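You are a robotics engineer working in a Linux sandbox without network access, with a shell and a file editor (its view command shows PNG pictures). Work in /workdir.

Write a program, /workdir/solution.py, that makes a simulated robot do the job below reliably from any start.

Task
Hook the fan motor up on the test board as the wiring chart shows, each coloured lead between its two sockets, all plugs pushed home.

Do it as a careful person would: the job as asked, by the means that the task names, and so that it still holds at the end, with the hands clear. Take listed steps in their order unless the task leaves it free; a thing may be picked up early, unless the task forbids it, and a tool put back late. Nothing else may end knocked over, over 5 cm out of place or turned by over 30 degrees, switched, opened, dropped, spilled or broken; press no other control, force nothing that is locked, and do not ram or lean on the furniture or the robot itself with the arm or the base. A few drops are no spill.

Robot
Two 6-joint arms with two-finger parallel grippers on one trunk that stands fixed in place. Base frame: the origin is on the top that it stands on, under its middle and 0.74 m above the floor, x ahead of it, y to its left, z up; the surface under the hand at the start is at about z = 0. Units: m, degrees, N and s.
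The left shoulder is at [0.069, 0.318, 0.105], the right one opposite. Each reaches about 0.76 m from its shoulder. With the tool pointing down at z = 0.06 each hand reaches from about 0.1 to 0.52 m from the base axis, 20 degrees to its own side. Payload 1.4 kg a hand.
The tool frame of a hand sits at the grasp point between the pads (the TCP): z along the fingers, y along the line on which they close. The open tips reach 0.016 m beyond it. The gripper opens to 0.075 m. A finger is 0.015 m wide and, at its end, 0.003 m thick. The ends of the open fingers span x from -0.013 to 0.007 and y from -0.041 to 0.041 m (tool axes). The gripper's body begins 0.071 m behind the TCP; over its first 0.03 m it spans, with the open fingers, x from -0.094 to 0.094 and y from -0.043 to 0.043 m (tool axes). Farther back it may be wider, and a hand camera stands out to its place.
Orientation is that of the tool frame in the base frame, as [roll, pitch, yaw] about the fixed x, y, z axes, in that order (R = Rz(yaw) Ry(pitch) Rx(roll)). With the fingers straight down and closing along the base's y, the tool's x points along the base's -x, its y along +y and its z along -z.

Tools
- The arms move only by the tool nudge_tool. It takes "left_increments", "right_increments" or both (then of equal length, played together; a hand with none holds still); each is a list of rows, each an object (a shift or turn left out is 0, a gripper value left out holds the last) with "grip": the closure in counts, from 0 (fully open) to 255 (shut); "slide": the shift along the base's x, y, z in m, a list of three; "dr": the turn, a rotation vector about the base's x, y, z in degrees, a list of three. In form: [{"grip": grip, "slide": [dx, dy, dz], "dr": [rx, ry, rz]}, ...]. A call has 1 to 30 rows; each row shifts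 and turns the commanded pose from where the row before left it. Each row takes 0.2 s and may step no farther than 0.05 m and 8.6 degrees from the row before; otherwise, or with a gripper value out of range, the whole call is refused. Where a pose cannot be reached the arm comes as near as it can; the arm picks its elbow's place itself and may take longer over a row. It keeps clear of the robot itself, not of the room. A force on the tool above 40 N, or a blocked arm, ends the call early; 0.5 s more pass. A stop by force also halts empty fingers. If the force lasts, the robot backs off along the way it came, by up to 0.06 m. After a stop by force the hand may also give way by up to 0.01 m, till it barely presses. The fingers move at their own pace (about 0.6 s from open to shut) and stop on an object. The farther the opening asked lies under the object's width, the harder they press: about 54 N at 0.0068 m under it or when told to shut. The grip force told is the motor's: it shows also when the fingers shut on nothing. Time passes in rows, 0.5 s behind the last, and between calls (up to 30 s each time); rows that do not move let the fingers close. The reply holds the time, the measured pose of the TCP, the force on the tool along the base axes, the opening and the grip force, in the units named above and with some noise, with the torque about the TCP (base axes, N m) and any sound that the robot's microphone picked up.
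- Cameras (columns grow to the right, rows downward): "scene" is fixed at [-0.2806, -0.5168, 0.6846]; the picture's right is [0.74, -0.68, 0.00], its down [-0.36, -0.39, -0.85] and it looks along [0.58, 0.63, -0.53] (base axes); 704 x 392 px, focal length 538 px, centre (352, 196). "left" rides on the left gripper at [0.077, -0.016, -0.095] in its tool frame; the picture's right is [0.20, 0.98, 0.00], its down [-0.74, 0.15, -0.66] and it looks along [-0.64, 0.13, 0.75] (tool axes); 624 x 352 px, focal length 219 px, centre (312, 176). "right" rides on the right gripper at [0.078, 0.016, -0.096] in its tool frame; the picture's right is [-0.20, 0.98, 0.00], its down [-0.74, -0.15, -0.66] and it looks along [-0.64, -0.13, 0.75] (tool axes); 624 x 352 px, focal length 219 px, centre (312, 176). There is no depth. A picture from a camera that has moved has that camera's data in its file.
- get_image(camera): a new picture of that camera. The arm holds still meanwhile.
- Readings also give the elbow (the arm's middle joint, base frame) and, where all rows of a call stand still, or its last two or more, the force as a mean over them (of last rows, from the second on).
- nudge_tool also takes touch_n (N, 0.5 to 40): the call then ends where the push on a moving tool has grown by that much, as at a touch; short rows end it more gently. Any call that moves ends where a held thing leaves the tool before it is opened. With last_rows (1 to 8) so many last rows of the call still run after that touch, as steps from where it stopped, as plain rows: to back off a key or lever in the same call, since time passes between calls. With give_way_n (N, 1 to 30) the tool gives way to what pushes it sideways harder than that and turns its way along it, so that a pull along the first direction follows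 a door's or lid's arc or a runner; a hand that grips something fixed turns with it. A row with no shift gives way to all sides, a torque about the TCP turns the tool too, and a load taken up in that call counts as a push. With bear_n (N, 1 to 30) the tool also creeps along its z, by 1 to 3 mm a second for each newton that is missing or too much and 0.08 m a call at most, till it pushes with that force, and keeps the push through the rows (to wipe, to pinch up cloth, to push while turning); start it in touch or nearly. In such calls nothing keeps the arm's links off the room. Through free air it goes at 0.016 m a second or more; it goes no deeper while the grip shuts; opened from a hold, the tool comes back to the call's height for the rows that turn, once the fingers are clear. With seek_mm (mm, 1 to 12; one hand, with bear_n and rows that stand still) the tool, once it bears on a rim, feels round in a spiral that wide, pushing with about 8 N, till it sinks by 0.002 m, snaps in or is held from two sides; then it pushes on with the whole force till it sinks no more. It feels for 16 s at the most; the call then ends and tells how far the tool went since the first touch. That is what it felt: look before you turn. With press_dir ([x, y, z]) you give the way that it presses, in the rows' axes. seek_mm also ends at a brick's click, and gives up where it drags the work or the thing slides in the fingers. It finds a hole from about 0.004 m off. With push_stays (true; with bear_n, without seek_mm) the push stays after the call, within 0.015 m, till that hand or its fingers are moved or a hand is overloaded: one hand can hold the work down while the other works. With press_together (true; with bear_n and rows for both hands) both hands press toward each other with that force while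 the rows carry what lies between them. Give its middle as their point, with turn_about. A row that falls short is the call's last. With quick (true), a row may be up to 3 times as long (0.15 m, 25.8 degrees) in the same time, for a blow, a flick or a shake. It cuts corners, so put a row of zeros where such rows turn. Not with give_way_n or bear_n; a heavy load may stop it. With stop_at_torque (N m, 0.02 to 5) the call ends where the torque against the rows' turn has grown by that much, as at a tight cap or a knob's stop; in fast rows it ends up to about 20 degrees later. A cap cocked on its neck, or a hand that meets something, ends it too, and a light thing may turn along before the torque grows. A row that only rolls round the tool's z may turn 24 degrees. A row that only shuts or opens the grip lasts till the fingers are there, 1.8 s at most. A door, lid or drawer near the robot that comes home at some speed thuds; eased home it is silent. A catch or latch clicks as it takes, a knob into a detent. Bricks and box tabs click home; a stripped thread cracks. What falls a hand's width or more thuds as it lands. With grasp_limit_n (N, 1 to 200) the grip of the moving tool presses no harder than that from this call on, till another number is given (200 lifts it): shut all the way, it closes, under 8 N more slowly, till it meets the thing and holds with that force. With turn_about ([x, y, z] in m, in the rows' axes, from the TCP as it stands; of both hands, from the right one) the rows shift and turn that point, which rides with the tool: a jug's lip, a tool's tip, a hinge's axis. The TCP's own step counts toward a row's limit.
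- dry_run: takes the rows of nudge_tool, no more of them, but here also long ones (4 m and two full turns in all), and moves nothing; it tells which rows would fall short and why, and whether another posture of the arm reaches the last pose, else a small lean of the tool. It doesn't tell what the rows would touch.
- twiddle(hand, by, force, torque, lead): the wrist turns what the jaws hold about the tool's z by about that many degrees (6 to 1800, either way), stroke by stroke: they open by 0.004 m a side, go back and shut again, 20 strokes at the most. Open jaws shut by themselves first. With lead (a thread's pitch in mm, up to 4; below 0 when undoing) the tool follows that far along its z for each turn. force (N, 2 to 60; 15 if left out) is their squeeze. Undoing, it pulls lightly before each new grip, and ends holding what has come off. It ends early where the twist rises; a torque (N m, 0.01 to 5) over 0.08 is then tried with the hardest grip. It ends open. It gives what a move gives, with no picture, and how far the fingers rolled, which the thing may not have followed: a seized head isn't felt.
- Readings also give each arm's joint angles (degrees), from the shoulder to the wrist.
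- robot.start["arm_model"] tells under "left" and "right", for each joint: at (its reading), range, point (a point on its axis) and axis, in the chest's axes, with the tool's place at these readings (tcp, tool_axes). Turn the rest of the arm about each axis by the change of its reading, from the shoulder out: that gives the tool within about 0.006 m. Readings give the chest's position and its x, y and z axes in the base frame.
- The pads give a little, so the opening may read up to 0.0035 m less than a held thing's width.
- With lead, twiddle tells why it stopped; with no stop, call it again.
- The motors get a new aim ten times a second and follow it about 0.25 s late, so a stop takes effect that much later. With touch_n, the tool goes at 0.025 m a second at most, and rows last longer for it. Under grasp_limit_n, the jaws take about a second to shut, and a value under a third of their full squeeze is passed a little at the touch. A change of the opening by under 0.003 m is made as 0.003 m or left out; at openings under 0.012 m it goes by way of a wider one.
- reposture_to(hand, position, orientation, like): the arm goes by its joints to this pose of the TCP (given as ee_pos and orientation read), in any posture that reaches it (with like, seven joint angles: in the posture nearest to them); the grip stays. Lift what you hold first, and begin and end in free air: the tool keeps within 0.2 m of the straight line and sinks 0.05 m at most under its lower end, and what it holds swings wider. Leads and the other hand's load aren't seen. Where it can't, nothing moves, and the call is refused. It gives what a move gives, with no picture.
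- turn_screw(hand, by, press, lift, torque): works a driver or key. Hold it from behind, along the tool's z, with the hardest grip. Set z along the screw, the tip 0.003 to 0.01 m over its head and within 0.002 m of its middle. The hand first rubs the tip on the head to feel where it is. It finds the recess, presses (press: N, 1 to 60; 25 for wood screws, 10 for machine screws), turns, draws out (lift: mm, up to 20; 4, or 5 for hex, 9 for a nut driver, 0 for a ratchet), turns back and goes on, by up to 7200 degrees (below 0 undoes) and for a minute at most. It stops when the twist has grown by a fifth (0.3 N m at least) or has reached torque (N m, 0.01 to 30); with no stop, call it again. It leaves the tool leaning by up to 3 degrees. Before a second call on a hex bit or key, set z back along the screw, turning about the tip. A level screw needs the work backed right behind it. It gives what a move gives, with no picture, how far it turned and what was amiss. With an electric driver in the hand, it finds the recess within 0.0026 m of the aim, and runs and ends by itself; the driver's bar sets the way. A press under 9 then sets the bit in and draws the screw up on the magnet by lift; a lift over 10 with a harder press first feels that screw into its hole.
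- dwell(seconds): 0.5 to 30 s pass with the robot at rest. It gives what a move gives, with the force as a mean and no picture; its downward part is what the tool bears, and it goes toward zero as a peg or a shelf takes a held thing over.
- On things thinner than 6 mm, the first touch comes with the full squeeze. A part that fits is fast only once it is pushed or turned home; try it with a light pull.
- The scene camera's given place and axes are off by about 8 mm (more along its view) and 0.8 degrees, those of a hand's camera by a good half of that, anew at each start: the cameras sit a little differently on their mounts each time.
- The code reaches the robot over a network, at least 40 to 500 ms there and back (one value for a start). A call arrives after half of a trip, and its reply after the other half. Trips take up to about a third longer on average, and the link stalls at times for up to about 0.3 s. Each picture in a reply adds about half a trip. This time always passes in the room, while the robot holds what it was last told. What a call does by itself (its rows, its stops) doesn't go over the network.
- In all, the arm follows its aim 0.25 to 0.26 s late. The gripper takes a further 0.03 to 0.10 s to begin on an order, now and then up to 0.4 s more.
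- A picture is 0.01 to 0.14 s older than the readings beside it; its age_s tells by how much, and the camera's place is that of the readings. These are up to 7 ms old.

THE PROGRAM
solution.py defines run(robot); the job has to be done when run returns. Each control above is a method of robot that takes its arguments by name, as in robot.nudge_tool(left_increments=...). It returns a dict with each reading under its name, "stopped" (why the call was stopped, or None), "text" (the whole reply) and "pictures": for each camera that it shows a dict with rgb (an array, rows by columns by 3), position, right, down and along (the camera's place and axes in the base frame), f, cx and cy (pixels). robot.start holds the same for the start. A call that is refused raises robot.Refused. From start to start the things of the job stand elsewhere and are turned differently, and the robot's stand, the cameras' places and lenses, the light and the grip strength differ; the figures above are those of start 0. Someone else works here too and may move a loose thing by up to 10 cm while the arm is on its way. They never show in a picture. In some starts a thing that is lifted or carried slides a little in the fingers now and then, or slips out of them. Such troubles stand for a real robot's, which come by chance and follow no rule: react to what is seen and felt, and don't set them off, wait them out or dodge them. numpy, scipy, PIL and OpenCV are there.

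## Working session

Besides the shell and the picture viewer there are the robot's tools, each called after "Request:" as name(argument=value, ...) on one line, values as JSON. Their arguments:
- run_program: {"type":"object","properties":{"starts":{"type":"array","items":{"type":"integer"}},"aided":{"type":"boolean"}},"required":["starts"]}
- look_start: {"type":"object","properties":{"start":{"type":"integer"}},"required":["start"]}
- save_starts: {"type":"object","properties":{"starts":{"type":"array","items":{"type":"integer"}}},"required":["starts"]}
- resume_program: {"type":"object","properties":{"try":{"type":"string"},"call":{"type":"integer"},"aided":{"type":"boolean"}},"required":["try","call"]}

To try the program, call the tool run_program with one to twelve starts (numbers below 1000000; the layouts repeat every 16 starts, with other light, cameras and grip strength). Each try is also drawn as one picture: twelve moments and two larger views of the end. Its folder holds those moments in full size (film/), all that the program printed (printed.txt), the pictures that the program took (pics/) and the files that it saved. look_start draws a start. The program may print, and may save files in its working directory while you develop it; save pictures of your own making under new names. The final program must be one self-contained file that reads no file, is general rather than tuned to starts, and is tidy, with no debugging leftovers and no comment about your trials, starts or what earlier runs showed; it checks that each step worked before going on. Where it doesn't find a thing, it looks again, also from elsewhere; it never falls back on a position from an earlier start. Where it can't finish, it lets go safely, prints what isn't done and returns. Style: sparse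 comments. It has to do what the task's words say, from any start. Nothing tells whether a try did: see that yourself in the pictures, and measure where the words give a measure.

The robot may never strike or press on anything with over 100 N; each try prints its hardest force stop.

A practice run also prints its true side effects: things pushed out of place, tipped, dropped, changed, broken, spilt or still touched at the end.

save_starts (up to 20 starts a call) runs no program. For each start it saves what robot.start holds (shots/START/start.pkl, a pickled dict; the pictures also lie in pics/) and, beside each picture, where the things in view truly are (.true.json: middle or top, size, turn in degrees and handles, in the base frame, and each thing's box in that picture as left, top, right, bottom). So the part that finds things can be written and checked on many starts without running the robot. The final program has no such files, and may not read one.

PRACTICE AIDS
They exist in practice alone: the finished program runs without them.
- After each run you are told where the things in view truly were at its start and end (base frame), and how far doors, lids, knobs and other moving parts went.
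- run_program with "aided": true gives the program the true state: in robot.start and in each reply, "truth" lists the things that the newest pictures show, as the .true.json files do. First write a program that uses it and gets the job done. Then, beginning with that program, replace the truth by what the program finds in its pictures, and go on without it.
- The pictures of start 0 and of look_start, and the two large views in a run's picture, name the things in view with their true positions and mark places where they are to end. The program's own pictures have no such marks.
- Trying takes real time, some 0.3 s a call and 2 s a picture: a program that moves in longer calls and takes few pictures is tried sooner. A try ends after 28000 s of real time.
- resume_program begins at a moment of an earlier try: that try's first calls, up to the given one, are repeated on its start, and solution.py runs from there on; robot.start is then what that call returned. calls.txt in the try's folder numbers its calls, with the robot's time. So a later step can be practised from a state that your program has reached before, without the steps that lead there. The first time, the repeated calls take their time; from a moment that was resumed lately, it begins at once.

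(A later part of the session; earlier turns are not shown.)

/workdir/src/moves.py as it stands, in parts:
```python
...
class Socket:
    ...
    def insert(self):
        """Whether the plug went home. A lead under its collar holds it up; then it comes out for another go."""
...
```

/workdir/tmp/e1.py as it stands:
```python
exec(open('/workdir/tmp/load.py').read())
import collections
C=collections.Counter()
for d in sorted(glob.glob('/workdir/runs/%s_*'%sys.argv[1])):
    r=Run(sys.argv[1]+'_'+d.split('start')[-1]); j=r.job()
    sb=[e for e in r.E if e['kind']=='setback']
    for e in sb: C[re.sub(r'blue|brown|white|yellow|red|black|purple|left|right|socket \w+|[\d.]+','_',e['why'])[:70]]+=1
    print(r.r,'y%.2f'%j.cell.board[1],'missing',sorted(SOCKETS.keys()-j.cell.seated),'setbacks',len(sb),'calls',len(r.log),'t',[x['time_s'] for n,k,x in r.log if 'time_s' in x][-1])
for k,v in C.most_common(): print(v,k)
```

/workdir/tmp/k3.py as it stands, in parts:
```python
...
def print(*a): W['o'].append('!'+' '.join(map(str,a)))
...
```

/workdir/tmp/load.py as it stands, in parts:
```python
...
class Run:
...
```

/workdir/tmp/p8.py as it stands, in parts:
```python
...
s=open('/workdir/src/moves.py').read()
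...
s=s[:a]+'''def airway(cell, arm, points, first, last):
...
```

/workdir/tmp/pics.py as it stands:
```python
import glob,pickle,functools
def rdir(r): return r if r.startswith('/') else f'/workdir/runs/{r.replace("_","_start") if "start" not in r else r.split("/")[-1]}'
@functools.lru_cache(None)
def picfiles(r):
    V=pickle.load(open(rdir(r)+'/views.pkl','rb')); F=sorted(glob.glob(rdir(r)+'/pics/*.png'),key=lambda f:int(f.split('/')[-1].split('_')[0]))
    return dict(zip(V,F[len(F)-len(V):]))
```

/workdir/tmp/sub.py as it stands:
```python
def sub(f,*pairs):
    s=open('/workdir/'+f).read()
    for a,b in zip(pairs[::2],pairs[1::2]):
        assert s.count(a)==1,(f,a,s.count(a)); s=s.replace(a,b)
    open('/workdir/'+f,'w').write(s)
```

Request:
run_program(starts=[137,138,139,140,141,142,143,144,145,146,147,148], aided=true)

```text
start 137: the program ran to its end; ended at 1351 s after 589 calls; force stops 0; side effects: none; picture: runs/030_start137/film.png
truly, at the start (base frame, m): brown patch lead middle [0.307, 0.609, 0.003]; brown banana plug middle [0.267, 0.501, 0.007], turned 173.0 degrees; brown banana plug middle [0.304, 0.493, 0.007], turned 173.0 degrees; blue patch lead middle [0.06, -0.09, 0.003]; blue banana plug middle [0.104, 0.016, 0.007], turned 154.0 degrees; blue banana plug middle [0.137, -0.004, 0.007], turned -34.0 degrees; white patch lead middle [0.432, 0.612, 0.003]; white banana plug middle [0.433, 0.497, 0.007], turned 5.0 degrees; white banana plug middle [0.47, 0.503, 0.007], turned -162.0 degrees; yellow patch lead middle [0.446, -0.178, 0.003]; yellow banana plug middle [0.421, -0.065, 0.007], turned -176.0 degrees; yellow banana plug middle [0.459, -0.063, 0.007], turned 2.0 degrees; red patch lead middle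 [0.186, 0.62, 0.003]; red banana plug middle [0.153, 0.509, 0.007], turned -8.0 degrees; red banana plug middle [0.19, 0.505, 0.007], turned 173.0 degrees; black patch lead middle [0.369, 0.616, 0.003]
truly, at the end (base frame, m): brown patch lead middle [0.314, 0.292, 0.099]; brown banana plug middle [0.247, 0.344, 0.058], turned -90.0 degrees; brown banana plug middle [0.247, 0.28, 0.059], turned 29.0 degrees; blue patch lead middle [0.336, 0.352, 0.075]; blue banana plug middle [0.365, 0.31, 0.057], turned 15.0 degrees; blue banana plug middle [0.247, 0.38, 0.057], turned -122.0 degrees; white patch lead middle [0.305, 0.3, 0.067]; white banana plug middle [0.247, 0.244, 0.057], turned 80.0 degrees; white banana plug middle [0.365, 0.274, 0.057], turned -106.0 degrees; yellow patch lead middle [0.282, 0.167, 0.093]; yellow banana plug middle [0.247, 0.208, 0.057], turned 37.0 degrees; yellow banana plug middle [0.365, 0.238, 0.057], turned 12.0 degrees; red patch lead middle [0.314, 0.128, 0.09]; red banana plug middle [0.365, 0.202, 0.057], turned -165.0 degrees; red banana plug middle [0.247, 0.172, 0.058], turned -38.0 degrees; black patch lead middle [0.33, 0.099, 0.065]
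seated 14 setbacks 0 cpu 77

start 138: the program ran to its end; ended at 1598 s after 755 calls; force stops 0; side effects: none; picture: runs/030_start138/film.png
truly, at the start (base frame, m): brown patch lead middle [0.33, 0.421, 0.003]; brown banana plug middle [0.322, 0.305, 0.007], turned 1.0 degrees; brown banana plug middle [0.36, 0.309, 0.007], turned -167.0 degrees; blue patch lead middle [0.19, -0.288, 0.003]; blue banana plug middle [0.156, -0.177, 0.007], turned -166.0 degrees; blue banana plug middle [0.193, -0.172, 0.007], turned 6.0 degrees; white patch lead middle [0.55, 0.424, 0.003]; white banana plug middle [0.49, 0.325, 0.007], turned -26.0 degrees; white banana plug middle [0.526, 0.311, 0.007], turned 166.0 degrees; yellow patch lead middle [0.463, -0.335, 0.003]; yellow banana plug middle [0.409, -0.232, 0.007], turned -161.0 degrees; yellow banana plug middle [0.445, -0.22, 0.007], turned 17.0 degrees; red patch lead middle [0.182, 0.359, 0.003]; red banana plug middle [0.172, 0.244, 0.007], turned 4.0 degrees; red banana plug middle [0.21, 0.247, 0.007], turned -174.0 degrees; black patch lead middle [0.403, 0.439, 0.003]
truly, at the end (base frame, m): brown patch lead middle [0.353, 0.097, 0.081]; brown banana plug middle [0.297, 0.08, 0.057], turned -14.0 degrees; brown banana plug middle [0.297, 0.144, 0.057], turned -55.0 degrees; blue patch lead middle [0.397, 0.121, 0.08]; blue banana plug middle [0.415, 0.11, 0.057], turned -51.0 degrees; blue banana plug middle [0.297, 0.18, 0.057], turned -139.0 degrees; white patch lead middle [0.372, 0.004, 0.084]; white banana plug middle [0.297, 0.044, 0.057], turned -105.0 degrees; white banana plug middle [0.415, 0.074, 0.057], turned -56.0 degrees; yellow patch lead middle [0.374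, -0.033, 0.095]; yellow banana plug middle [0.297, 0.008, 0.057], turned -120.0 degrees; yellow banana plug middle [0.415, 0.038, 0.06], turned 73.0 degrees; red patch lead middle [0.363, -0.064, 0.067]; red banana plug middle [0.297, -0.028, 0.057], turned -76.0 degrees; black patch lead middle [0.364, -0.113, 0.086]; black banana plug middle [0.297, -0.092, 0.057], turned -106.0 degrees
seated 14 setbacks 1 cpu 81

start 139: the program ran to its end; ended at 1848 s after 844 calls; force stops 0; side effects: none; picture: runs/030_start139/film.png
truly, at the start (base frame, m): brown patch lead middle [0.346, 0.41, 0.003]; brown banana plug middle [0.327, 0.296, 0.007], turned -7.0 degrees; brown banana plug middle [0.365, 0.296, 0.007], turned 3.0 degrees; blue patch lead middle [0.243, -0.305, 0.003]; blue banana plug middle [0.17, -0.215, 0.007], turned -148.0 degrees; blue banana plug middle [0.203, -0.197, 0.007], turned 28.0 degrees; white patch lead middle [0.466, 0.396, 0.003]; white banana plug middle [0.481, 0.282, 0.007], turned 12.0 degrees; white banana plug middle [0.517, 0.293, 0.007], turned -155.0 degrees; yellow patch lead middle [0.538, -0.378, 0.003]; yellow banana plug middle [0.493, -0.272, 0.007], turned -166.0 degrees; yellow banana plug middle [0.53, -0.263, 0.007], turned 12.0 degrees; red patch lead middle [0.193, 0.296, 0.003]; red banana plug middle [0.144, 0.192, 0.007], turned -16.0 degrees; red banana plug middle [0.18, 0.181, 0.007], turned 165.0 degrees; black patch lead middle [0.4, 0.381, 0.003]
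truly, at the end (base frame, m): brown patch lead middle [0.291, 0.139, 0.075]; brown banana plug middle [0.297, 0.08, 0.057], turned 67.0 degrees; brown banana plug middle [0.297, 0.144, 0.057], turned -31.0 degrees; blue patch lead middle [0.378, 0.136, 0.065]; blue banana plug middle [0.415, 0.11, 0.057], turned -177.0 degrees; blue banana plug middle [0.297, 0.18, 0.06], turned 42.0 degrees; white patch lead middle [0.376, 0.005, 0.094]; white banana plug middle [0.297, 0.044, 0.057], turned -78.0 degrees; white banana plug middle [0.415, 0.074, 0.057], turned -84.0 degrees; yellow patch lead middle [0.369, 0.063, 0.074]; yellow banana plug middle [0.297, 0.008, 0.057], turned -124.0 degrees; yellow banana plug middle [0.415, 0.038, 0.058], turned -145.0 degrees; red patch lead middle [0.387, -0.03, 0.087]; red banana plug middle [0.415, 0.002, 0.059], turned 67.0 degrees; red banana plug middle [0.297, -0.028, 0.057], turned -62.0 degrees; black patch lead middle [0.352, -0.028, 0.07]
seated 14 setbacks 7 cpu 105

start 140: the program ran to its end; ended at 2120 s after 859 calls; force stops 1, the hardest at 44 N; side effects: none; picture: runs/030_start140/film.png
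truly, at the start (base frame, m): brown patch lead middle [0.351, 0.612, 0.003]; brown banana plug middle [0.322, 0.497, 0.007], turned -12.0 degrees; brown banana plug middle [0.361, 0.5, 0.007], turned -2.0 degrees; blue patch lead middle [0.19, -0.089, 0.003]; blue banana plug middle [0.129, 0.01, 0.007], turned -151.0 degrees; blue banana plug middle [0.165, 0.024, 0.007], turned 20.0 degrees; white patch lead middle [0.508, 0.629, 0.003]; white banana plug middle [0.469, 0.52, 0.007], turned -15.0 degrees; white banana plug middle [0.506, 0.513, 0.007], turned 178.0 degrees; yellow patch lead middle [0.498, -0.143, 0.003]; yellow banana plug middle [0.484, -0.028, 0.007], turned 178.0 degrees; yellow banana plug middle [0.522, -0.029, 0.007], turned -3.0 degrees; red patch lead middle [0.133, 0.583, 0.003]; red banana plug middle [0.172, 0.475, 0.007], turned 29.0 degrees; red banana plug middle [0.205, 0.493, 0.007], turned -150.0 degrees; black patch lead middle [0.416, 0.595, 0.003]
truly, at the end (base frame, m): brown patch lead middle [0.361, 0.308, 0.081]; brown banana plug middle [0.297, 0.344, 0.057], turned -99.0 degrees; brown banana plug middle [0.297, 0.28, 0.057], turned 62.0 degrees; blue patch lead middle [0.376, 0.357, 0.072]; blue banana plug middle [0.415, 0.31, 0.057], turned 59.0 degrees; blue banana plug middle [0.297, 0.38, 0.057], turned -128.0 degrees; white patch lead middle [0.386, 0.258, 0.072]; white banana plug middle [0.297, 0.244, 0.06], turned 59.0 degrees; white banana plug middle [0.415, 0.274, 0.057], turned -36.0 degrees; yellow patch lead middle [0.385, 0.245, 0.074]; yellow banana plug middle [0.415, 0.238, 0.057], turned 48.0 degrees; yellow banana plug middle [0.297, 0.208, 0.057], turned -39.0 degrees; red patch lead middle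 [0.389, 0.214, 0.068]; red banana plug middle [0.415, 0.202, 0.057], turned 105.0 degrees; red banana plug middle [0.297, 0.172, 0.057], turned -53.0 degrees; black patch lead middle [0.377, 0.091, 0.091]
seated 14 setbacks 9 cpu 150

start 141: the program ran to its end; ended at 1968 s after 878 calls; force stops 0; side effects: none; picture: runs/030_start141/film.png
truly, at the start (base frame, m): brown patch lead middle [0.347, 0.639, 0.003]; brown banana plug middle [0.321, 0.526, 0.007], turned -8.0 degrees; brown banana plug middle [0.359, 0.524, 0.007], turned -176.0 degrees; blue patch lead middle [0.145, -0.094, 0.003]; blue banana plug middle [0.197, 0.009, 0.007], turned 150.0 degrees; blue banana plug middle [0.228, -0.014, 0.007], turned -38.0 degrees; white patch lead middle [0.508, 0.622, 0.003]; white banana plug middle [0.501, 0.506, 0.007], turned 1.0 degrees; white banana plug middle [0.539, 0.51, 0.007], turned -166.0 degrees; yellow patch lead middle [0.395, -0.177, 0.003]; yellow banana plug middle [0.41, -0.066, 0.007], turned 159.0 degrees; yellow banana plug middle [0.448, -0.07, 0.007], turned -20.0 degrees; red patch lead middle [0.171, 0.535, 0.003]; red banana plug middle [0.166, 0.42, 0.007], turned 6.0 degrees; red banana plug middle [0.204, 0.424, 0.007], turned -172.0 degrees; black patch lead middle [0.434, 0.601, 0.003]
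truly, at the end (base frame, m): brown patch lead middle [0.293, 0.348, 0.07]; brown banana plug middle [0.297, 0.28, 0.057], turned 53.0 degrees; brown banana plug middle [0.297, 0.344, 0.057], turned -67.0 degrees; blue patch lead middle [0.39, 0.338, 0.09]; blue banana plug middle [0.415, 0.31, 0.057], turned 6.0 degrees; blue banana plug middle [0.297, 0.38, 0.057], turned -110.0 degrees; white patch lead middle [0.362, 0.276, 0.068]; white banana plug middle [0.297, 0.244, 0.057], turned 75.0 degrees; white banana plug middle [0.415, 0.274, 0.057], turned -18.0 degrees; yellow patch lead middle [0.366, 0.158, 0.097]; yellow banana plug middle [0.297, 0.208, 0.057], turned 87.0 degrees; yellow banana plug middle [0.415, 0.238, 0.057], turned -20.0 degrees; red patch lead middle [0.377, 0.23, 0.079]; red banana plug middle [0.415, 0.202, 0.057], turned 87.0 degrees; red banana plug middle [0.297, 0.172, 0.057], turned -28.0 degrees; black patch lead middle [0.402, 0.119, 0.045]
seated 14 setbacks 8 cpu 108

start 142: the program ran to its end; ended at 1339 s after 578 calls; force stops 0; side effects: none; picture: runs/030_start142/film.png
truly, at the start (base frame, m): brown patch lead middle [0.317, 0.341, 0.003]; brown banana plug middle [0.317, 0.225, 0.007], turned 4.0 degrees; brown banana plug middle [0.354, 0.231, 0.007], turned -163.0 degrees; blue patch lead middle [0.217, -0.473, 0.003]; blue banana plug middle [0.201, -0.359, 0.007], turned -175.0 degrees; blue banana plug middle [0.239, -0.36, 0.007], turned -3.0 degrees; white patch lead middle [0.52, 0.313, 0.003]; white banana plug middle [0.511, 0.197, 0.007], turned 0.0 degrees; white banana plug middle [0.549, 0.2, 0.007], turned -168.0 degrees; yellow patch lead middle [0.494, -0.455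, 0.003]; yellow banana plug middle [0.483, -0.34, 0.007], turned 176.0 degrees; yellow banana plug middle [0.521, -0.343, 0.007], turned -5.0 degrees; red patch lead middle [0.204, 0.326, 0.003]; red banana plug middle [0.236, 0.214, 0.007], turned 25.0 degrees; red banana plug middle [0.27, 0.231, 0.007], turned -154.0 degrees; black patch lead middle [0.387, 0.331, 0.003]
truly, at the end (base frame, m): brown patch lead middle [0.356, 0.019, 0.082]; brown banana plug middle [0.297, -0.02, 0.057], turned 95.0 degrees; blue patch lead middle [0.346, 0.026, 0.071]; blue banana plug middle [0.415, 0.01, 0.057], turned -143.0 degrees; white patch lead middle [0.373, -0.079, 0.08]; yellow patch lead middle [0.372, -0.03, 0.084]; yellow banana plug middle [0.297, -0.092, 0.057], turned -128.0 degrees; yellow banana plug middle [0.415, -0.062, 0.057], turned 154.0 degrees; red patch lead middle [0.374, -0.13, 0.074]; red banana plug middle [0.415, -0.098, 0.057], turned 26.0 degrees; red banana plug middle [0.297, -0.128, 0.057], turned -57.0 degrees; black patch lead middle [0.169, 0.131, 0.005]; black banana plug middle [0.247, 0.284, 0.007], turned 146.0 degrees; black banana plug middle [0.208, -0.037, 0.007], turned 13.0 degrees; purple patch lead middle [0.332, -0.447, 0.003]; purple banana plug middle [0.334, -0.332, 0.007], turned -11.0 degrees
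CRASH q)
                                 ~~~~~~^^^
  File "solution.py", line 622, in ladder
    steps = p + np.linspace(0, max(rise, 0), 2 + int(max(rise, 0) / 0.03))[1:, None] * UP
                                                 ~~~^^^^^^^^^^^^^^^^^^^^^
ValueError: cannot convert float NaN to integer

seated 10 setbacks 4 cpu 104

start 143: the program ran to its end; ended at 1819 s after 783 calls; force stops 0; side effects: none; picture: runs/030_start143/film.png
truly, at the start (base frame, m): brown patch lead middle [0.343, 0.603, 0.003]; brown banana plug middle [0.316, 0.49, 0.007], turned -9.0 degrees; brown banana plug middle [0.354, 0.488, 0.007], turned -176.0 degrees; blue patch lead middle [0.117, -0.063, 0.003]; blue banana plug middle [0.138, 0.051, 0.007], turned 166.0 degrees; blue banana plug middle [0.174, 0.038, 0.007], turned -22.0 degrees; white patch lead middle [0.523, 0.602, 0.003]; white banana plug middle [0.47, 0.5, 0.007], turned -23.0 degrees; white banana plug middle [0.506, 0.488, 0.007], turned 170.0 degrees; yellow patch lead middle [0.414, -0.195, 0.003]; yellow banana plug middle [0.419, -0.08, 0.007], turned 169.0 degrees; yellow banana plug middle [0.457, -0.088, 0.007], turned -13.0 degrees; red patch lead middle [0.189, 0.588, 0.003]; red banana plug middle [0.232, 0.48, 0.007], turned 30.0 degrees; red banana plug middle [0.264, 0.5, 0.007], turned -148.0 degrees; black patch lead middle [0.413, 0.595, 0.003]
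truly, at the end (base frame, m): brown patch lead middle [0.295, 0.339, 0.075]; brown banana plug middle [0.297, 0.28, 0.057], turned 69.0 degrees; brown banana plug middle [0.297, 0.344, 0.057], turned 20.0 degrees; blue patch lead middle [0.395, 0.346, 0.088]; blue banana plug middle [0.297, 0.38, 0.057], turned -100.0 degrees; white patch lead middle [0.369, 0.274, 0.067]; white banana plug middle [0.297, 0.244, 0.057], turned 73.0 degrees; white banana plug middle [0.415, 0.274, 0.057], turned -17.0 degrees; yellow patch lead middle [0.376, 0.173, 0.098]; yellow banana plug middle [0.415, 0.238, 0.057], turned 104.0 degrees; yellow banana plug middle [0.297, 0.208, 0.058], turned 101.0 degrees; red patch lead middle [0.389, 0.145, 0.099]; red banana plug middle [0.297, 0.172, 0.057], turned -38.0 degrees; red banana plug middle [0.415, 0.202, 0.057], turned -48.0 degrees; black patch lead middle [0.382, 0.101, 0.065]; black banana plug middle [0.297, 0.108, 0.06], turned -31.0 degrees
seated 14 setbacks 5 cpu 85

start 144: the program ran to its end; ended at 1651 s after 665 calls; force stops 0; side effects: none; picture: runs/030_start144/film.png
truly, at the start (base frame, m): brown patch lead middle [0.314, 0.638, 0.003]; brown banana plug middle [0.318, 0.522, 0.007], turned 7.0 degrees; brown banana plug middle [0.355, 0.53, 0.007], turned -161.0 degrees; blue patch lead middle [0.19, -0.098, 0.003]; blue banana plug middle [0.162, 0.014, 0.007], turned -172.0 degrees; blue banana plug middle [0.2, 0.017, 0.007], turned 3.0 degrees; white patch lead middle [0.501, 0.595, 0.003]; white banana plug middle [0.507, 0.48, 0.007], turned 8.0 degrees; white banana plug middle [0.544, 0.488, 0.007], turned -160.0 degrees; yellow patch lead middle [0.539, -0.155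, 0.003]; yellow banana plug middle [0.456, -0.075, 0.007], turned -143.0 degrees; yellow banana plug middle [0.487, -0.052, 0.007], turned 35.0 degrees; red patch lead middle [0.154, 0.573, 0.003]; red banana plug middle [0.204, 0.469, 0.007], turned 35.0 degrees; red banana plug middle [0.236, 0.491, 0.007], turned -144.0 degrees; black patch lead middle [0.441, 0.638, 0.003]
truly, at the end (base frame, m): brown patch lead middle [0.335, 0.326, 0.069]; brown banana plug middle [0.297, 0.28, 0.057], turned 62.0 degrees; brown banana plug middle [0.297, 0.344, 0.057], turned 30.0 degrees; blue patch lead middle [0.394, 0.327, 0.086]; blue banana plug middle [0.415, 0.31, 0.057], turned 25.0 degrees; blue banana plug middle [0.297, 0.38, 0.058], turned -97.0 degrees; white patch lead middle [0.37, 0.28, 0.065]; white banana plug middle [0.297, 0.244, 0.057], turned 111.0 degrees; white banana plug middle [0.415, 0.274, 0.057], turned 12.0 degrees; yellow patch lead middle [0.341, 0.238, 0.073]; yellow banana plug middle [0.415, 0.238, 0.057], turned -110.0 degrees; yellow banana plug middle [0.297, 0.208, 0.057], turned 87.0 degrees; red patch lead middle [0.38, 0.145, 0.107]; red banana plug middle [0.297, 0.172, 0.057], turned -15.0 degrees; red banana plug middle [0.415, 0.202, 0.057], turned -75.0 degrees; black patch lead middle [0.384, 0.089, 0.092]
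seated 14 setbacks 4 cpu 111

start 145: the program ran to its end; ended at 3293 s after 1393 calls; force stops 1, the hardest at 40 N; side effects: none; picture: runs/030_start145/film.png
truly, at the start (base frame, m): brown patch lead middle [0.301, 0.533, 0.003]; brown banana plug middle [0.27, 0.421, 0.007], turned -11.0 degrees; brown banana plug middle [0.307, 0.417, 0.007], turned -179.0 degrees; blue patch lead middle [0.227, -0.202, 0.003]; blue banana plug middle [0.193, -0.092, 0.007], turned -166.0 degrees; blue banana plug middle [0.23, -0.087, 0.007], turned 6.0 degrees; white patch lead middle [0.502, 0.548, 0.003]; white banana plug middle [0.477, 0.435, 0.007], turned -8.0 degrees; white banana plug middle [0.515, 0.433, 0.007], turned -175.0 degrees; yellow patch lead middle [0.469, -0.184, 0.003]; yellow banana plug middle [0.383, -0.107, 0.007], turned -140.0 degrees; yellow banana plug middle [0.413, -0.083, 0.007], turned 38.0 degrees; red patch lead middle [0.151, 0.521, 0.003]; red banana plug middle [0.187, 0.411, 0.007], turned 27.0 degrees; red banana plug middle [0.22, 0.428, 0.007], turned -151.0 degrees; black patch lead middle [0.4, 0.535, 0.003]
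truly, at the end (base frame, m): brown patch lead middle [0.198, 0.255, 0.083]; brown banana plug middle [0.247, 0.23, 0.057], turned 30.0 degrees; brown banana plug middle [0.247, 0.294, 0.057], turned -100.0 degrees; blue patch lead middle [0.332, 0.301, 0.068]; blue banana plug middle [0.247, 0.33, 0.057], turned -100.0 degrees; blue banana plug middle [0.365, 0.26, 0.057], turned -154.0 degrees; white patch lead middle [0.289, 0.257, 0.072]; white banana plug middle [0.247, 0.194, 0.057], turned 65.0 degrees; white banana plug middle [0.365, 0.224, 0.057], turned -178.0 degrees; yellow patch lead middle [0.31, 0.138, 0.075]; yellow banana plug middle [0.247, 0.158, 0.057], turned -23.0 degrees; yellow banana plug middle [0.365, 0.188, 0.057], turned 108.0 degrees; red patch lead middle [0.253, 0.025, 0.063]; red banana plug middle [0.247, 0.122, 0.057], turned -92.0 degrees; red banana plug middle [0.188, -0.081, 0.007], turned 178.0 degrees; black patch lead middle [0.301, 0.25, 0.075]
seated 11 setbacks 31 cpu 240

start 146: the program ran to its end; ended at 1560 s after 673 calls; force stops 0; side effects: none; picture: runs/030_start146/film.png
truly, at the start (base frame, m): brown patch lead middle [0.363, 0.638, 0.003]; brown banana plug middle [0.324, 0.529, 0.007], turned -15.0 degrees; brown banana plug middle [0.361, 0.522, 0.007], turned 178.0 degrees; blue patch lead middle [0.148, -0.043, 0.003]; blue banana plug middle [0.166, 0.071, 0.007], turned 168.0 degrees; blue banana plug middle [0.202, 0.059, 0.007], turned -20.0 degrees; white patch lead middle [0.52, 0.595, 0.003]; white banana plug middle [0.489, 0.483, 0.007], turned -11.0 degrees; white banana plug middle [0.526, 0.479, 0.007], turned -178.0 degrees; yellow patch lead middle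 [0.492, -0.182, 0.003]; yellow banana plug middle [0.456, -0.072, 0.007], turned -171.0 degrees; yellow banana plug middle [0.494, -0.066, 0.007], turned 8.0 degrees; red patch lead middle [0.119, 0.499, 0.003]; red banana plug middle [0.157, 0.39, 0.007], turned 28.0 degrees; red banana plug middle [0.191, 0.409, 0.007], turned -150.0 degrees; black patch lead middle [0.434, 0.587, 0.003]
truly, at the end (base frame, m): brown patch lead middle [0.302, 0.342, 0.071]; brown banana plug middle [0.297, 0.28, 0.057], turned 43.0 degrees; brown banana plug middle [0.297, 0.344, 0.057], turned 12.0 degrees; blue patch lead middle [0.373, 0.347, 0.073]; blue banana plug middle [0.415, 0.31, 0.057], turned 2.0 degrees; blue banana plug middle [0.297, 0.38, 0.057], turned -134.0 degrees; white patch lead middle [0.387, 0.258, 0.071]; white banana plug middle [0.297, 0.244, 0.059], turned 75.0 degrees; white banana plug middle [0.415, 0.274, 0.057], turned 12.0 degrees; yellow patch lead middle [0.352, 0.262, 0.066]; yellow banana plug middle [0.415, 0.238, 0.059], turned -22.0 degrees; yellow banana plug middle [0.297, 0.208, 0.057], turned 121.0 degrees; red patch lead middle [0.38, 0.216, 0.087]; red banana plug middle [0.415, 0.202, 0.057], turned 118.0 degrees; red banana plug middle [0.297, 0.172, 0.057], turned -56.0 degrees; black patch lead middle [0.38, 0.1, 0.074]
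seated 14 setbacks 0 cpu 73

start 147: the program ran to its end; ended at 1440 s after 610 calls; force stops 0; side effects: none; picture: runs/030_start147/film.png
truly, at the start (base frame, m): brown patch lead middle [0.347, 0.178, 0.003]; blue patch lead middle [0.189, -0.56, 0.003]; blue banana plug middle [0.182, -0.445, 0.007], turned -179.0 degrees; blue banana plug middle [0.22, -0.449, 0.007], turned -8.0 degrees; white patch lead middle [0.517, 0.215, 0.004]; white banana plug middle [0.531, 0.1, 0.006], turned -172.0 degrees; white banana plug middle [0.564, 0.111, 0.007], turned -164.0 degrees; yellow patch lead middle [0.439, -0.578, 0.003]; yellow banana plug middle [0.432, -0.463, 0.007], turned 175.0 degrees; yellow banana plug middle [0.47, -0.467, 0.007], turned -7.0 degrees; red patch lead middle [0.239, 0.14, 0.003]; red banana plug middle [0.178, 0.042, 0.007], turned -23.0 degrees; red banana plug middle [0.213, 0.027, 0.007], turned 159.0 degrees; black patch lead middle [0.463, 0.204, 0.004]; black banana plug middle [0.409, 0.105, 0.006], turned 162.0 degrees; black banana plug middle [0.443, 0.087, 0.006], turned 167.0 degrees
truly, at the end (base frame, m): brown patch lead middle [0.259, -0.094, 0.059]; brown banana plug middle [0.297, -0.12, 0.057], turned 76.0 degrees; brown banana plug middle [0.297, -0.056, 0.057], turned 29.0 degrees; blue patch lead middle [0.391, -0.05, 0.055]; blue banana plug middle [0.297, -0.02, 0.057], turned -108.0 degrees; white patch lead middle [0.358, -0.079, 0.087]; white banana plug middle [0.297, -0.156, 0.057], turned 105.0 degrees; white banana plug middle [0.415, -0.126, 0.057], turned 178.0 degrees; yellow patch lead middle [0.382, -0.158, 0.076]; yellow banana plug middle [0.297, -0.192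, 0.057], turned -112.0 degrees; yellow banana plug middle [0.39, -0.172, 0.053], turned -123.0 degrees; red patch lead middle [0.368, -0.239, 0.075]; red banana plug middle [0.415, -0.198, 0.057], turned 60.0 degrees; red banana plug middle [0.297, -0.228, 0.057], turned -84.0 degrees; black patch lead middle [0.37, -0.292, 0.06]; black banana plug middle [0.297, -0.292, 0.059], turned -27.0 degrees
seated 14 setbacks 0 cpu 85

start 148: the program ran to its end; ended at 1431 s after 648 calls; force stops 0; side effects: none; picture: runs/030_start148/film.png
truly, at the start (base frame, m): brown patch lead middle [0.347, 0.301, 0.003]; brown banana plug middle [0.358, 0.186, 0.007], turned -177.0 degrees; blue patch lead middle [0.29, -0.457, 0.003]; blue banana plug middle [0.253, -0.348, 0.007], turned -167.0 degrees; blue banana plug middle [0.291, -0.341, 0.007], turned 7.0 degrees; white patch lead middle [0.558, 0.3, 0.003]; white banana plug middle [0.55, 0.184, 0.007], turned 1.0 degrees; white banana plug middle [0.588, 0.188, 0.007], turned -167.0 degrees; yellow patch lead middle [0.509, -0.432, 0.003]; yellow banana plug middle [0.458, -0.328, 0.007], turned -163.0 degrees; yellow banana plug middle [0.495, -0.317, 0.007], turned 15.0 degrees; red patch lead middle [0.229, 0.257, 0.003]; red banana plug middle [0.168, 0.159, 0.007], turned -23.0 degrees; red banana plug middle [0.203, 0.145, 0.007], turned 158.0 degrees; black patch lead middle [0.447, 0.326, 0.003]; black banana plug middle [0.398, 0.221, 0.007], turned -20.0 degrees
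truly, at the end (base frame, m): brown patch lead middle [0.331, 0.036, 0.062]; brown banana plug middle [0.297, 0.044, 0.057], turned 40.0 degrees; brown banana plug middle [0.297, -0.02, 0.057], turned 71.0 degrees; blue patch lead middle [0.368, 0.062, 0.073]; blue banana plug middle [0.415, 0.01, 0.057], turned -29.0 degrees; blue banana plug middle [0.297, 0.08, 0.057], turned -106.0 degrees; white patch lead middle [0.361, -0.007, 0.068]; white banana plug middle [0.297, -0.056, 0.057], turned -89.0 degrees; white banana plug middle [0.415, -0.026, 0.057], turned 171.0 degrees; yellow patch lead middle [0.341, -0.045, 0.082]; yellow banana plug middle [0.297, -0.092, 0.057], turned -53.0 degrees; yellow banana plug middle [0.415, -0.062, 0.057], turned 88.0 degrees; red patch lead middle [0.367, -0.101, 0.057]; red banana plug middle [0.421, -0.114, 0.053], turned -33.0 degrees; red banana plug middle [0.297, -0.128, 0.057], turned -113.0 degrees; black patch lead middle [0.395, -0.172, 0.073]
seated 14 setbacks 1 cpu 85
```

```bash
cd /workdir; cat tmp/load.py; du -sh runs/030_start137/pics; ls runs/030_start137/pics | wc -l; ls -la runs/030_start137/pics | head -5; df -h /workdir | tail -1
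```

```text
exec(open('/workdir/dev.py').read()); loadsrc('see','arm','cell','plugs','find','moves','job','devtools'); exec(open('/workdir/tmp/pics.py').read())
class Run:
    def __init__(s,r):
        s.r=r; s.d=rdir(r); s.log=pickle.load(open(s.d+'/log.pkl','rb')); s.V=pickle.load(open(s.d+'/views.pkl','rb')); s.E=pickle.load(open(s.d+'/events.pkl','rb'))
        s.cks=sorted(int(f.split('/c')[-1][:-4]) for f in glob.glob(s.d+'/c[0-9]*.pkl'))
    def job(s,call=1e9): return restore(Fake(s.log),f'{s.d}/c{max([c for c in s.cks if c<=call] or s.cks[:1])}.pkl')
    def view(s,k):
        v=View.__new__(View); v.__dict__.update(s.V[k]); v.rgb=cv2.imread(picfiles(s.r)[k])[...,::-1].copy(); v.log=np.log(v.rgb.astype(np.float32)+8); return v
    def scene(s,k):
        job=s.job(k); cell=job.cell; v=s.view(k); arm=cell.arms[v.side=='right']; o=arm.twin=cell.arms[v.side=="left"]; o.q,o.opening=v.other; cell.boxes=v.boxes
        return Scene(cell,arm,v)
def draw(sc,plugs,im=None):
    im=sc.view.rgb.copy() if im is None else im
    for p in plugs:
        for d,col in ((0,(255,0,0)),(0.017,(0,255,0)),(0.055,(0,0,255))): cv2.circle(im,tuple((sc.view.project(p.at(d))-.5).round().astype(int).tolist()),1,col,-1)
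    return im
def true_map(r):
    # maps true base-frame points into the program's frame, by the seated plugs
    cell=r.job().cell; col={n:c for c in WIRING for n in WIRING[c]}; o=[]
    for n,kw,x in r.log[::5]:
        for t in x.get('truth',[]):
            if t['name'].endswith('plug') and abs(t['centre'][2]-.057)<.0006 and min(t['tilt'],180-t['tilt'])<2:
                nm=min(WIRING[t['name'].split()[0]],key=lambda n:norm(cell.place(SOCKETS[n])-t['centre'])); o.append(np.array(t['centre'])-SOCKETS[nm])
    o=np.median(o,0)*[1,1,0]
    return lambda p:cell.place(np.array(p)-o)
32M	runs/030_start137/pics
204
total 32152
drwxr-xr-x 2 agent agent  12288 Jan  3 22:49 .
drwxr-xr-x 4 agent agent   4096 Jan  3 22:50 ..
-rw-r--r-- 1 agent agent    194 Jan  1  1970 000_left.json
-rw-r--r-- 1 agent agent 312394 Jan  1  1970 000_left.png
/dev/vda        252G  3.3G   78G   5% /
```

```bash
cd /workdir && cat tmp/ev.py; python3 tmp/e1.py 030 2>&1 | tail -30
```

```text
import sys,glob,pickle,numpy as np
for d in sorted(glob.glob(f'/workdir/runs/{sys.argv[1]}*')):
    E=pickle.load(open(d+'/events.pkl','rb')); print('##',d.split('/')[-1]); line=''; bad=False; col=None
    def flush():
        if line and (bad or len(sys.argv)>2): print(line)
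    for e in E:
        k=e['kind']
        if k=='connect': flush(); line=f"{e['call']} {e['colour'][:3]}"; bad=False; n=0
        elif k=='take': line+=' '+e['plug'].replace('yaw ','y').replace('pitch ','p').replace('  ',' ').replace('  ',' ').replace('[ ','[')
        elif k=='fetched': line+=f" {e['side'][0]}{np.degrees(e['angle']):.0f}>{e['name']}"
        elif k=='gauge': line+=f" g{np.degrees(e['angle']):.0f}"
        elif k=='land': n+=1
        elif k=='entered': line+=f" L{n-1}{'' if e['ok'] else 'x'}"; bad|=n>4; n=0
        elif k=='seated': line+=' OK' if e['snap'] else ' ok-nosnap'; bad|=not e['snap']
        elif k=='put_down': line+=' put'
        elif k=='setback': line+=f" !{e['call']} {e['why'].replace('the ','')[:60]}"; bad=True
        elif k=='note': line+=' '+e['text']
    flush()
030_137 y0.22 missing [] setbacks 0 calls 590 t 1350.6
030_138 y0.02 missing [] setbacks 1 calls 756 t 1597.8
030_139 y0.03 missing [] setbacks 7 calls 845 t 1848.0
030_140 y0.22 missing [] setbacks 9 calls 860 t 2119.4
030_141 y0.23 missing [] setbacks 8 calls 879 t 1967.7
030_142 y-0.07 missing ['A', 'AUX', 'B', 'RUN'] setbacks 4 calls 579 t 1339.1
030_143 y0.22 missing [] setbacks 5 calls 784 t 1818.8
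030_144 y0.23 missing [] setbacks 4 calls 666 t 1650.8
030_145 y0.18 missing ['A', 'HI', 'RUN'] setbacks 31 calls 1394 t 3292.5
030_146 y0.23 missing [] setbacks 0 calls 674 t 1559.8
030_147 y-0.18 missing [] setbacks 0 calls 611 t 1439.5
030_148 y-0.08 missing [] setbacks 1 calls 649 t 1430.8
13 the plug did not come up_ in the fingers
13 the _ arm stopped: out of reach
9 the _ arm stopped: stopped in row _ (_ hand): the held thing _ the too
8 the fingers did not shut on a plug
7 something holds the _ hand back
4 the _ plug did not get into _
4 no way to take the _ plug
3 no loose _ plug in sight
3 _ is out of reach
2 the _ arm stopped: stopped in row _ (_ hand): the force on the tool pa
2 _ is at the edge of the arm's reach
1 the _ plug is not where it was
1 the plug slipped out of the fingers
```

```bash
cd /workdir && cat tmp/pics.py; cat > tmp/keep.py <<'E'
import sys; exec(open('/workdir/tmp/load.py').read())
for d in sorted(glob.glob(f'/workdir/runs/{sys.argv[1]}_start*')):
    r=Run(sys.argv[1]+'_'+d.split('start')[-1]); F=picfiles(r.r)
    ks=[k for k,v in r.V.items() if 'calibrate' not in v['who']]
    os.makedirs('/workdir/keep',exist_ok=True)
    for i in range(0,len(ks),60):
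        pickle.dump({k:open(F[k],'rb').read() for k in ks[i:i+60] if k in F},open(f'/workdir/keep/{r.r}_{i//60}.pkl','wb'))
    print(r.r,len(ks),sum(k in F for k in ks),end='; ')
E
python3 tmp/keep.py 030; du -sh keep
```

```text
import glob,pickle,functools
def rdir(r): return r if r.startswith('/') else f'/workdir/runs/{r.replace("_","_start") if "start" not in r else r.split("/")[-1]}'
@functools.lru_cache(None)
def picfiles(r):
    V=pickle.load(open(rdir(r)+'/views.pkl','rb')); F=sorted(glob.glob(rdir(r)+'/pics/*.png'),key=lambda f:int(f.split('/')[-1].split('_')[0]))
    return dict(zip(V,F[len(F)-len(V):]))
030_137 83 83; 030_138 99 99; 030_139 135 135; 030_140 116 116; 030_141 109 109; 030_142 66 66; 030_143 112 112; 030_144 90 90; 030_145 176 176; 030_146 92 92; 030_147 83 83; 030_148 89 89; 381M	keep
```

```bash
cd /workdir && python3 tmp/ev.py 030 | cut -c1-330
```

```text
## 030_start137
## 030_start138
66 pur [32 -391 6] y-107 p-0 s0.93 r57>AUX g30 h-45/-154 L1 ok-nosnap pull h-30/-154 SWEEP L2 OK
430 blu [-126 124 6] y87 p0 s0.78 l63>N g30 lay[-50 375]120/2.7 h45/102 L1 ok-nosnap pull h30/102 SWEEP L12 OK
502 blu [-27 376 6] y113 p0 s0.89 l57>COM g30 h53/149 L1 ok-nosnap pull h-98/149 SWEEP L2 ok-nosnap pull h53/149 SWEEP L2 ok-nosnap pull h-105/149 SWEEP L2 ok-nosnap pull h-68/149 SWEEP L3 ok-nosnap pull h53/149 SWEEP L2 ok-nosnap pull !630 blue plug did not get into socket COM put
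## 030_start139
92 bla [104 245 7] y-81 p0 s0.67 l57>A g29 lay[-150 -150]-140/5.1 h-98/-167 L2 ok-nosnap pull h-128/-167 SWEEP L2 OK
270 yel [-188 148 7] y164 p0 s0.83 l57>MID g-6 !285 plug did not come upright in fingers put
444 blu !464 no way to take blue plug
464 blu !491 no loose blue plug in sight
491 blu [82 -134 18] y-44 p-0 s0.71 !527 fingers did not shut on a plug
541 blu [-220 -171 6] y-139 p0 s0.79 !548 left arm stopped: out of reach
548 blu [-178 -35 6] y115 p1 s0.79 l69>N !565 left arm stopped: stopped in row 11 (left hand): held thing 
570 blu [82 138 19] y155 p-2 s0.83 l81>N !599 left arm stopped: stopped in row 11 (left hand): held thing 
604 blu [26 286 6] y87 p1 s0.77 l75>N g17 lay[ 75 375]100/2.7 h53/72 L1 ok-nosnap pull h15/72 SWEEP L2 OK FREE h38/72 pull lay[ 25 375]120/2.4 h30/84 L1 OK
678 blu [40 343 6] y180 p1 s0.78 l69>COM g32 h-112/150 L1 ok-nosnap pull h45/150 SWEEP L5 ok-nosnap pull h53/150 SWEEP L7 OK h-90/-165 h-98/-165 h-68/-30 h68/27
## 030_start140
148 bla !159 no loose black plug in sight FREE h-112/173 pull lay[-125 -300]-160/3.7 h-75/-126 L2 ok-nosnap pull h-53/-126 SWEEP L2 OK
228 bla !231 no way to take black plug FREE h-120/168 pull lay[ -25 -325]-140/4.5 h-60/-98 L1 OK
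255 bla [-6 -326 7] y-169 p-1 s0.50 l63>RUN g20 h-82/-155 L6 OK
363 yel [188 -258 7] y86 p-1 s0.93 r-63>None put !372 right arm stopped: out of reach put !375 right arm stopped: out of reach put !378 right arm stopped: out of reach put !381 right arm stopped: out of reach put
457 yel [-167 -128 7] y-163 p0 s0.91 l75>MID !471 left arm stopped: stopped in row 11 (left hand): held thing 
476 yel [4 206 10] y-14 p-3 s0.82 !486 left arm stopped: stopped in row 1 (left hand): force on too
486 yel [0 207 14] y-17 p-0 s0.88 !498 fingers did not shut on a plug FREE h30/88 pull lay[-125 -125]-120/6.2 h-82/-141 L1 OK
719 blu [-177 335 6] y153 p0 s0.88 l57>COM g24 h75/148 L1 ok-nosnap pull h75/148 SWEEP L2 OK h-60/13 h45/88 h-53/13 h-82/-155
## 030_start141
80 pur [8 -332 7] y-75 p-1 s0.95 l-51>AUX g51 !98 plug did not come upright in fingers put
102 pur [-37 -356 7] y-33 p-0 s0.95 l-45>AUX g48 !120 plug did not come upright in fingers put
125 pur [-65 -340 7] y-28 p-0 s0.95 l-57>AUX g48 !143 plug did not come upright in fingers put FREE h-90/-104 !154 fingers did not shut on a plug
154 pur [-55 -338 7] y-47 p-1 s0.94 l-45>AUX g48 !172 plug did not come upright in fingers put
177 pur [-34 -358 7] y-31 p-1 s0.94 l-51>AUX g54 !196 plug did not come upright in fingers put FREE h-7/-108 pull lay[   0 -350]-120/4.6 h-7/-90 L1 OK
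535 bro [-22 307 7] y87 p-1 s0.95 l-63>L g55 !550 plug did not come upright in fingers put
555 bro [-52 318 6] y141 p-0 s0.89 l57>L g23 h-68/-90 L1 ok-nosnap pull h-30/-90 SWEEP L5 ok-nosnap pull h-82/-90 SWEEP L3 ok-nosnap pull h-53/-90 SWEEP L2 ok-nosnap pull h-30/-90 SWEEP L3 ok-nosnap pull h-90/-90 SWEEP L2 ok-nosnap pull !698 brown plug did not get into socket L put
## 030_start142
79 blu !88 right arm stopped: out of reach
88 blu [-201 235 6] y157 p0 s0.85 l57>COM g5 !109 socket COM is out of reach put
305 yel [-203 189 7] y144 p0 s0.78 r57>MID g-25 !321 plug did not come upright in fingers put
355 red [-29 310 6] y-65 p0 s0.93 l57>3 g13 NOLAY !369 socket 3 is out of reach put
405 red [-166 -88 6] y-165 p1 s0.91 r75>HI g15 h120/-166 L4 ok-nosnap pull h112/-166 SWEEP L8 ok-nosnap pull h90/-166 SWEEP L2 ok-nosnap pull h128/-166 SWEEP L2 ok-nosnap pull h75/-166 SWEEP L3 ok-nosnap pull h135/-166 SWEEP L2 OK
## 030_start143
36 pur [36 -307 7] y54 p-0 s0.94 l75>B g30 lay[-125 -325]-140/2.7 h-60/-126 L1 ok-nosnap pull h-98/-126 SWEEP L2 OK
249 yel [162 -302 7] y11 p0 s0.85 !261 fingers did not shut on a plug
261 yel [161 -308 7] y11 p1 s0.74 !274 fingers did not shut on a plug
274 yel [160 -312 7] y11 p1 s0.72 !290 fingers did not shut on a plug
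290 yel !313 yellow plug is not where it was
313 yel [162 -318 7] y10 p1 s0.70 !331 fingers did not shut on a plug
490 bro [19 271 6] y-94 p-0 s0.95 l75>IN g26 lay[-125  275]140/3.2 h60/119 L1 ok-nosnap pull h82/119 SWEEP L2 OK
573 blu [-126 -195 6] y70 p1 s0.86 l81>N g17 lay[-150  325]160/1.9 h68/131 L1 ok-nosnap pull h98/131 SWEEP L2 OK
622 blu [-146 334 6] y147 p-0 s0.90 l57>COM g30 h75/149 L2 ok-nosnap pull h75/149 SWEEP L12 OK h-53/14 h-53/14 h75/149 h-45/26
## 030_start144
36 pur [-18 -269 7] y89 p-1 s0.92 r-45>B g3 NOLAY !51 socket B is out of reach put
56 pur [47 -420 7] y-64 p-0 s0.90 r57>B g30 lay[   0 -350]-120/3.4 h-15/-90 L1 ok-nosnap pull h-15/-90 SWEEP L2 OK
281 yel [178 -269 8] y28 p-0 s0.74 l57>2 g-17 !301 plug did not come upright in fingers put
367 whi [207 258 7] y-78 p-0 s0.89 l69>1 g-13 !381 plug did not come upright in fingers put
444 bro [18 300 6] y-83 p-0 s0.85 l69>IN !452 left arm stopped: stopped in row 7 (left hand): held thing l
## 030_start145
36 pur [85 -310 7] y106 p0 s0.91 r57>B !54 right arm stopped: stopped in row 7 (right hand): held thing
177 bla !181 no way to take black plug FREE h-60/-125 pull !195 something holds left hand back put !198 left arm stopped: stopped in row 8 (left hand): force on too UNTANGLE !199 left arm stopped: out of reach
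199 bla [-116 -269 7] y-168 p-0 s0.53 l57>A g28 lay[  50 -300]-140/4.0 h-45/-75 L5 ok-nosnap pull !253 plug slipped out of fingers
256 bla [40 -306 7] y-173 p-0 s0.60 r63>A !268 right arm stopped: stopped in row 11 (right hand): held thin
273 bla [92 -167 18] y136 p-0 s0.74 r57>A g32 lay[  50 -325]-100/3.8 h-15/-77 L4 ok-nosnap pull h-22/-77 SWEEP L13x !342 black plug did not get into socket A put
418 red [-171 -23 7] y-156 p0 s0.92 !426 left arm stopped: out of reach
426 red [-172 -23 7] y-154 p-0 s0.92 !441 left arm stopped: out of reach
441 red !448 left arm stopped: out of reach FREE h-112/170 pull lay[-100 -275]-140/5.8 h-82/-115 L1 OK
475 red !480 no way to take red plug FREE h7/-99 pull lay[  50 -250]-100/7.9 h0/-76 L7 OK
518 red [-4 -215 7] y-41 p-0 s0.85 r-87>None put !539 something holds right hand back put !544 something holds right hand back UNTANGLE
550 red [-102 -215 6] y142 p0 s0.89 l69>HI g23 h-105/-166 L1 ok-nosnap pull h-90/-166 SWEEP L13x !623 red plug did not get into socket HI put FREE h135/-112 pull lay[  50 -250]-100/7.9 h0/-76 L2 OK
655 red [37 -219 6] y2 p1 s0.82 l75>HI g-25 !673 plug did not come upright in fingers put
678 yel [139 -287 7] y129 p-0 s0.83 r57>2 !686 right arm stopped: stopped in row 6 (right hand): held thing
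722 yel !737 no loose yellow plug in sight FREE h-82/-157 pull lay[ 100 -275]-80/7.2 h-60/-69 L1 OK
762 yel [126 -211 11] y-48 p-1 s0.88 !772 fingers did not shut on a plug
1043 bla !1060 left arm stopped: out of reach
1060 bla !1071 left arm stopped: out of reach
1071 bla !1085 left arm stopped: out of reach FREE h98/150 pull lay[  50 -350]-80/3.4 h-22/-78 L1 OK
1115 bla [70 -295 6] y-29 p-0 s0.59 r57>RUN g28 h105/-154 L1 ok-nosnap pull h105/-154 SWEEP L4 ok-nosnap pull h82/-154 SWEEP L2 ok-nosnap pull h112/-154 SWEEP L3 !1200 socket RUN is at edge of arm's reach pull h0/-154 SWEEP !1213 socket RUN is at edge of arm's reach put
1217 bla [-64 -298 6] y164 p0 s0.67 r51>RUN g-11 !1233 plug did not come upright in fingers put
1237 bla [41 -297 7] y129 p-0 s0.68 r57>RUN g23 h90/-154 L1 ok-nosnap pull !1271 right arm stopped: stopped in row 6 (right hand): held thing FREE h45/32 pull !1293 something holds left hand back put !1297 something holds left hand back UNTANGLE
1301 bla [-7 200 3] y-179 p0 s0.80 l81>A g42 !1334 plug did not come upright in fingers put !1336 something holds left hand back put !1340 something holds left hand back UNTANGLE
## 030_start146
202 red [-23 -278 6] y-123 p1 s0.89 l75>HI g28 h-90/-165 L1 ok-nosnap pull h-98/-165 SWEEP L3 ok-nosnap pull h-68/-165 SWEEP L2 OK
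316 yel [-18 -257 7] y-52 p-1 s0.86 l-45>MID g4 h68/-165 L2 ok-nosnap pull h38/-165 SWEEP L5 ok-nosnap pull h90/-165 SWEEP L2 ok-nosnap pull h15/-165 SWEEP L2 OK
## 030_start147
439 pur [-13 -259 7] y84 p0 s0.93 r57>B g17 lay[-125 -325]-160/1.6 h-60/-127 L1 ok-nosnap pull h-90/-127 SWEEP L2 OK
## 030_start148
180 whi [-156 -66 7] y176 p-0 s0.90 r75>LOW g33 h98/-167 L1 ok-nosnap pull h98/-167 SWEEP L2 OK
360 bla [-195 -49 7] y-155 p0 s0.62 r57>A !380 right arm stopped: stopped in row 11 (right hand): held thin
437 bla [5 -357 6] y-131 p-0 s0.77 r51>RUN g23 h120/-155 L1 ok-nosnap pull h-60/-155 SWEEP L6 OK
```

```bash
cd /workdir && python3 - <<'E'
import sys; sys.path.insert(0,'tmp')
from sub import sub
sub('tmp/load.py',"v.rgb=cv2.imread(picfiles(s.r)[k])[...,::-1].copy()","v.rgb=s.pic(k)")
sub('tmp/load.py',"    def scene(s,k):","""    def pic(s,k):
        if not hasattr(s,'P'):
            s.P={}
            for f in glob.glob(f'/workdir/keep/{s.r}_*.pkl'): s.P.update(pickle.load(open(f,'rb')))
        return (cv2.imdecode(np.frombuffer(s.P[k],np.uint8),1) if k in s.P else cv2.imread(picfiles(s.r)[k]))[...,::-1].copy()
    def scene(s,k):""")
E
cat > tmp/f1.py <<'E'
import sys,glob,pickle,numpy as np
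rows=[]
for d in sorted(glob.glob(f'/workdir/runs/{sys.argv[1]}*')):
    E=pickle.load(open(d+'/events.pkl','rb'))
    for i,e in enumerate(E):
        if e['kind']!='pivot': continue
        res='ok'; g=np.nan; true=np.nan; T=None
        for f in E[i+1:]:
            if f['kind']=='connect': break
            if f['kind']=='gauge': g=np.degrees(f['angle']); T=f['tip']
            if f['kind']=='setback' and f['where']=='pivot': res=f['why'][-60:] if 'upright' not in f['why'] else 'notup'
            if f['kind']=='seated' and f['snap'] and np.isnan(true): true=np.degrees(np.arctan2(f['axis'][0],f['axis'][2]))
        rows.append((d[-3:],e['call'],e['var'],round(np.degrees(e['angle'])),tuple(np.round(e['wall'][:2]*1000).astype(int).tolist()),g,true,res,T))
for v in range(3):
    r=[x for x in rows if x[2]==v and x[3]>0]; g=np.array([x[5] for x in r if x[7]=='ok']); t=np.array([x[6] for x in r if x[7]=='ok'])
    print(v,len(r),'fail',sum(x[7]!='ok' for x in r),'gauge',np.percentile(g,[0,10,50,90,100]).round(),'true',np.nanpercentile(t,[0,10,50,90,100]).round(), 'T',np.round(1000*np.median([x[8] for x in r if x[7]=='ok'],0),1))
for a in (51,57,63,69,75,81,87): r=[x for x in rows if x[3]==a]; print(a,len(r),sum(x[7]!='ok' for x in r),end='; ')
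print()
for x in rows:
    if x[3]<0 or x[7]!='ok': print(*x[:5],'%.0f %.0f'%x[5:7],x[7][:50])
E
python3 tmp/f1.py 030
```

```text
0 48 fail 2 gauge [17. 19. 26. 29. 30.] true [17. 18. 25. 29. 31.] T [ 8.9  0.  40.4]
1 58 fail 9 gauge [ 5. 15. 25. 29. 32.] true [ 9. 16. 25. 28. 33.] T [ 7.9  0.  40.6]
2 70 fail 4 gauge [11. 16. 25. 30. 33.] true [ 9. 15. 24. 29. 33.] T [ 8.1  0.  40.6]
51 5 1; 57 93 6; 63 16 1; 69 16 3; 75 38 2; 81 8 2; 87 0 0; 
137 43 0 -45 (14, -174) 5 5 ok
137 76 2 -45 (-40, -136) 9 10 ok
137 195 1 -51 (-40, -136) 6 7 ok
137 233 1 -45 (-40, -136) 5 6 ok
137 282 1 -63 (-40, -136) 6 7 ok
139 279 1 57 (32, 156) -6 nan notup
139 561 1 69 (32, 138) nan nan ng left the tool; the commanded pose is now the me
139 596 0 81 (32, 138) nan nan ng left the tool; the commanded pose is now the me
140 467 1 75 (14, 174) nan nan ng left the tool; the commanded pose is now the me
141 91 0 -51 (-40, -36) 51 nan notup
141 113 1 -45 (-40, -36) 48 nan notup
141 136 0 -57 (-40, -36) 48 nan notup
141 165 1 -45 (-40, -36) 48 nan notup
141 189 0 -51 (-40, -36) 54 15 notup
141 238 2 -51 (-40, -36) 2 3 ok
141 544 2 -63 (-40, -136) 55 nan notup
142 315 1 57 (32, -156) -25 nan notup
143 343 0 -51 (-40, -36) 2 3 ok
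144 45 1 -45 (-22, -174) 3 nan ok
144 295 2 57 (32, 138) -17 nan notup
144 374 1 69 (32, 156) -13 nan notup
144 451 1 69 (14, 174) nan nan ng left the tool; the commanded pose is now the me
145 53 1 57 (32, -156) nan nan ng left the tool; the commanded pose is now the me
145 265 2 63 (32, -156) nan nan ng left the tool; the commanded pose is now the me
145 665 2 75 (14, 174) -25 nan notup
145 685 1 57 (32, -156) nan nan ng left the tool; the commanded pose is now the me
145 796 1 -63 (14, 174) 5 6 ok
145 952 1 -63 (14, 174) 8 8 ok
145 1226 2 51 (-40, -136) -11 nan notup
145 1327 1 81 (32, -156) 42 nan notup
146 326 1 -45 (-40, -136) 4 4 ok
147 143 1 -51 (-40, 36) 10 10 ok
148 377 0 57 (32, -156) nan nan ng left the tool; the commanded pose is now the me
```

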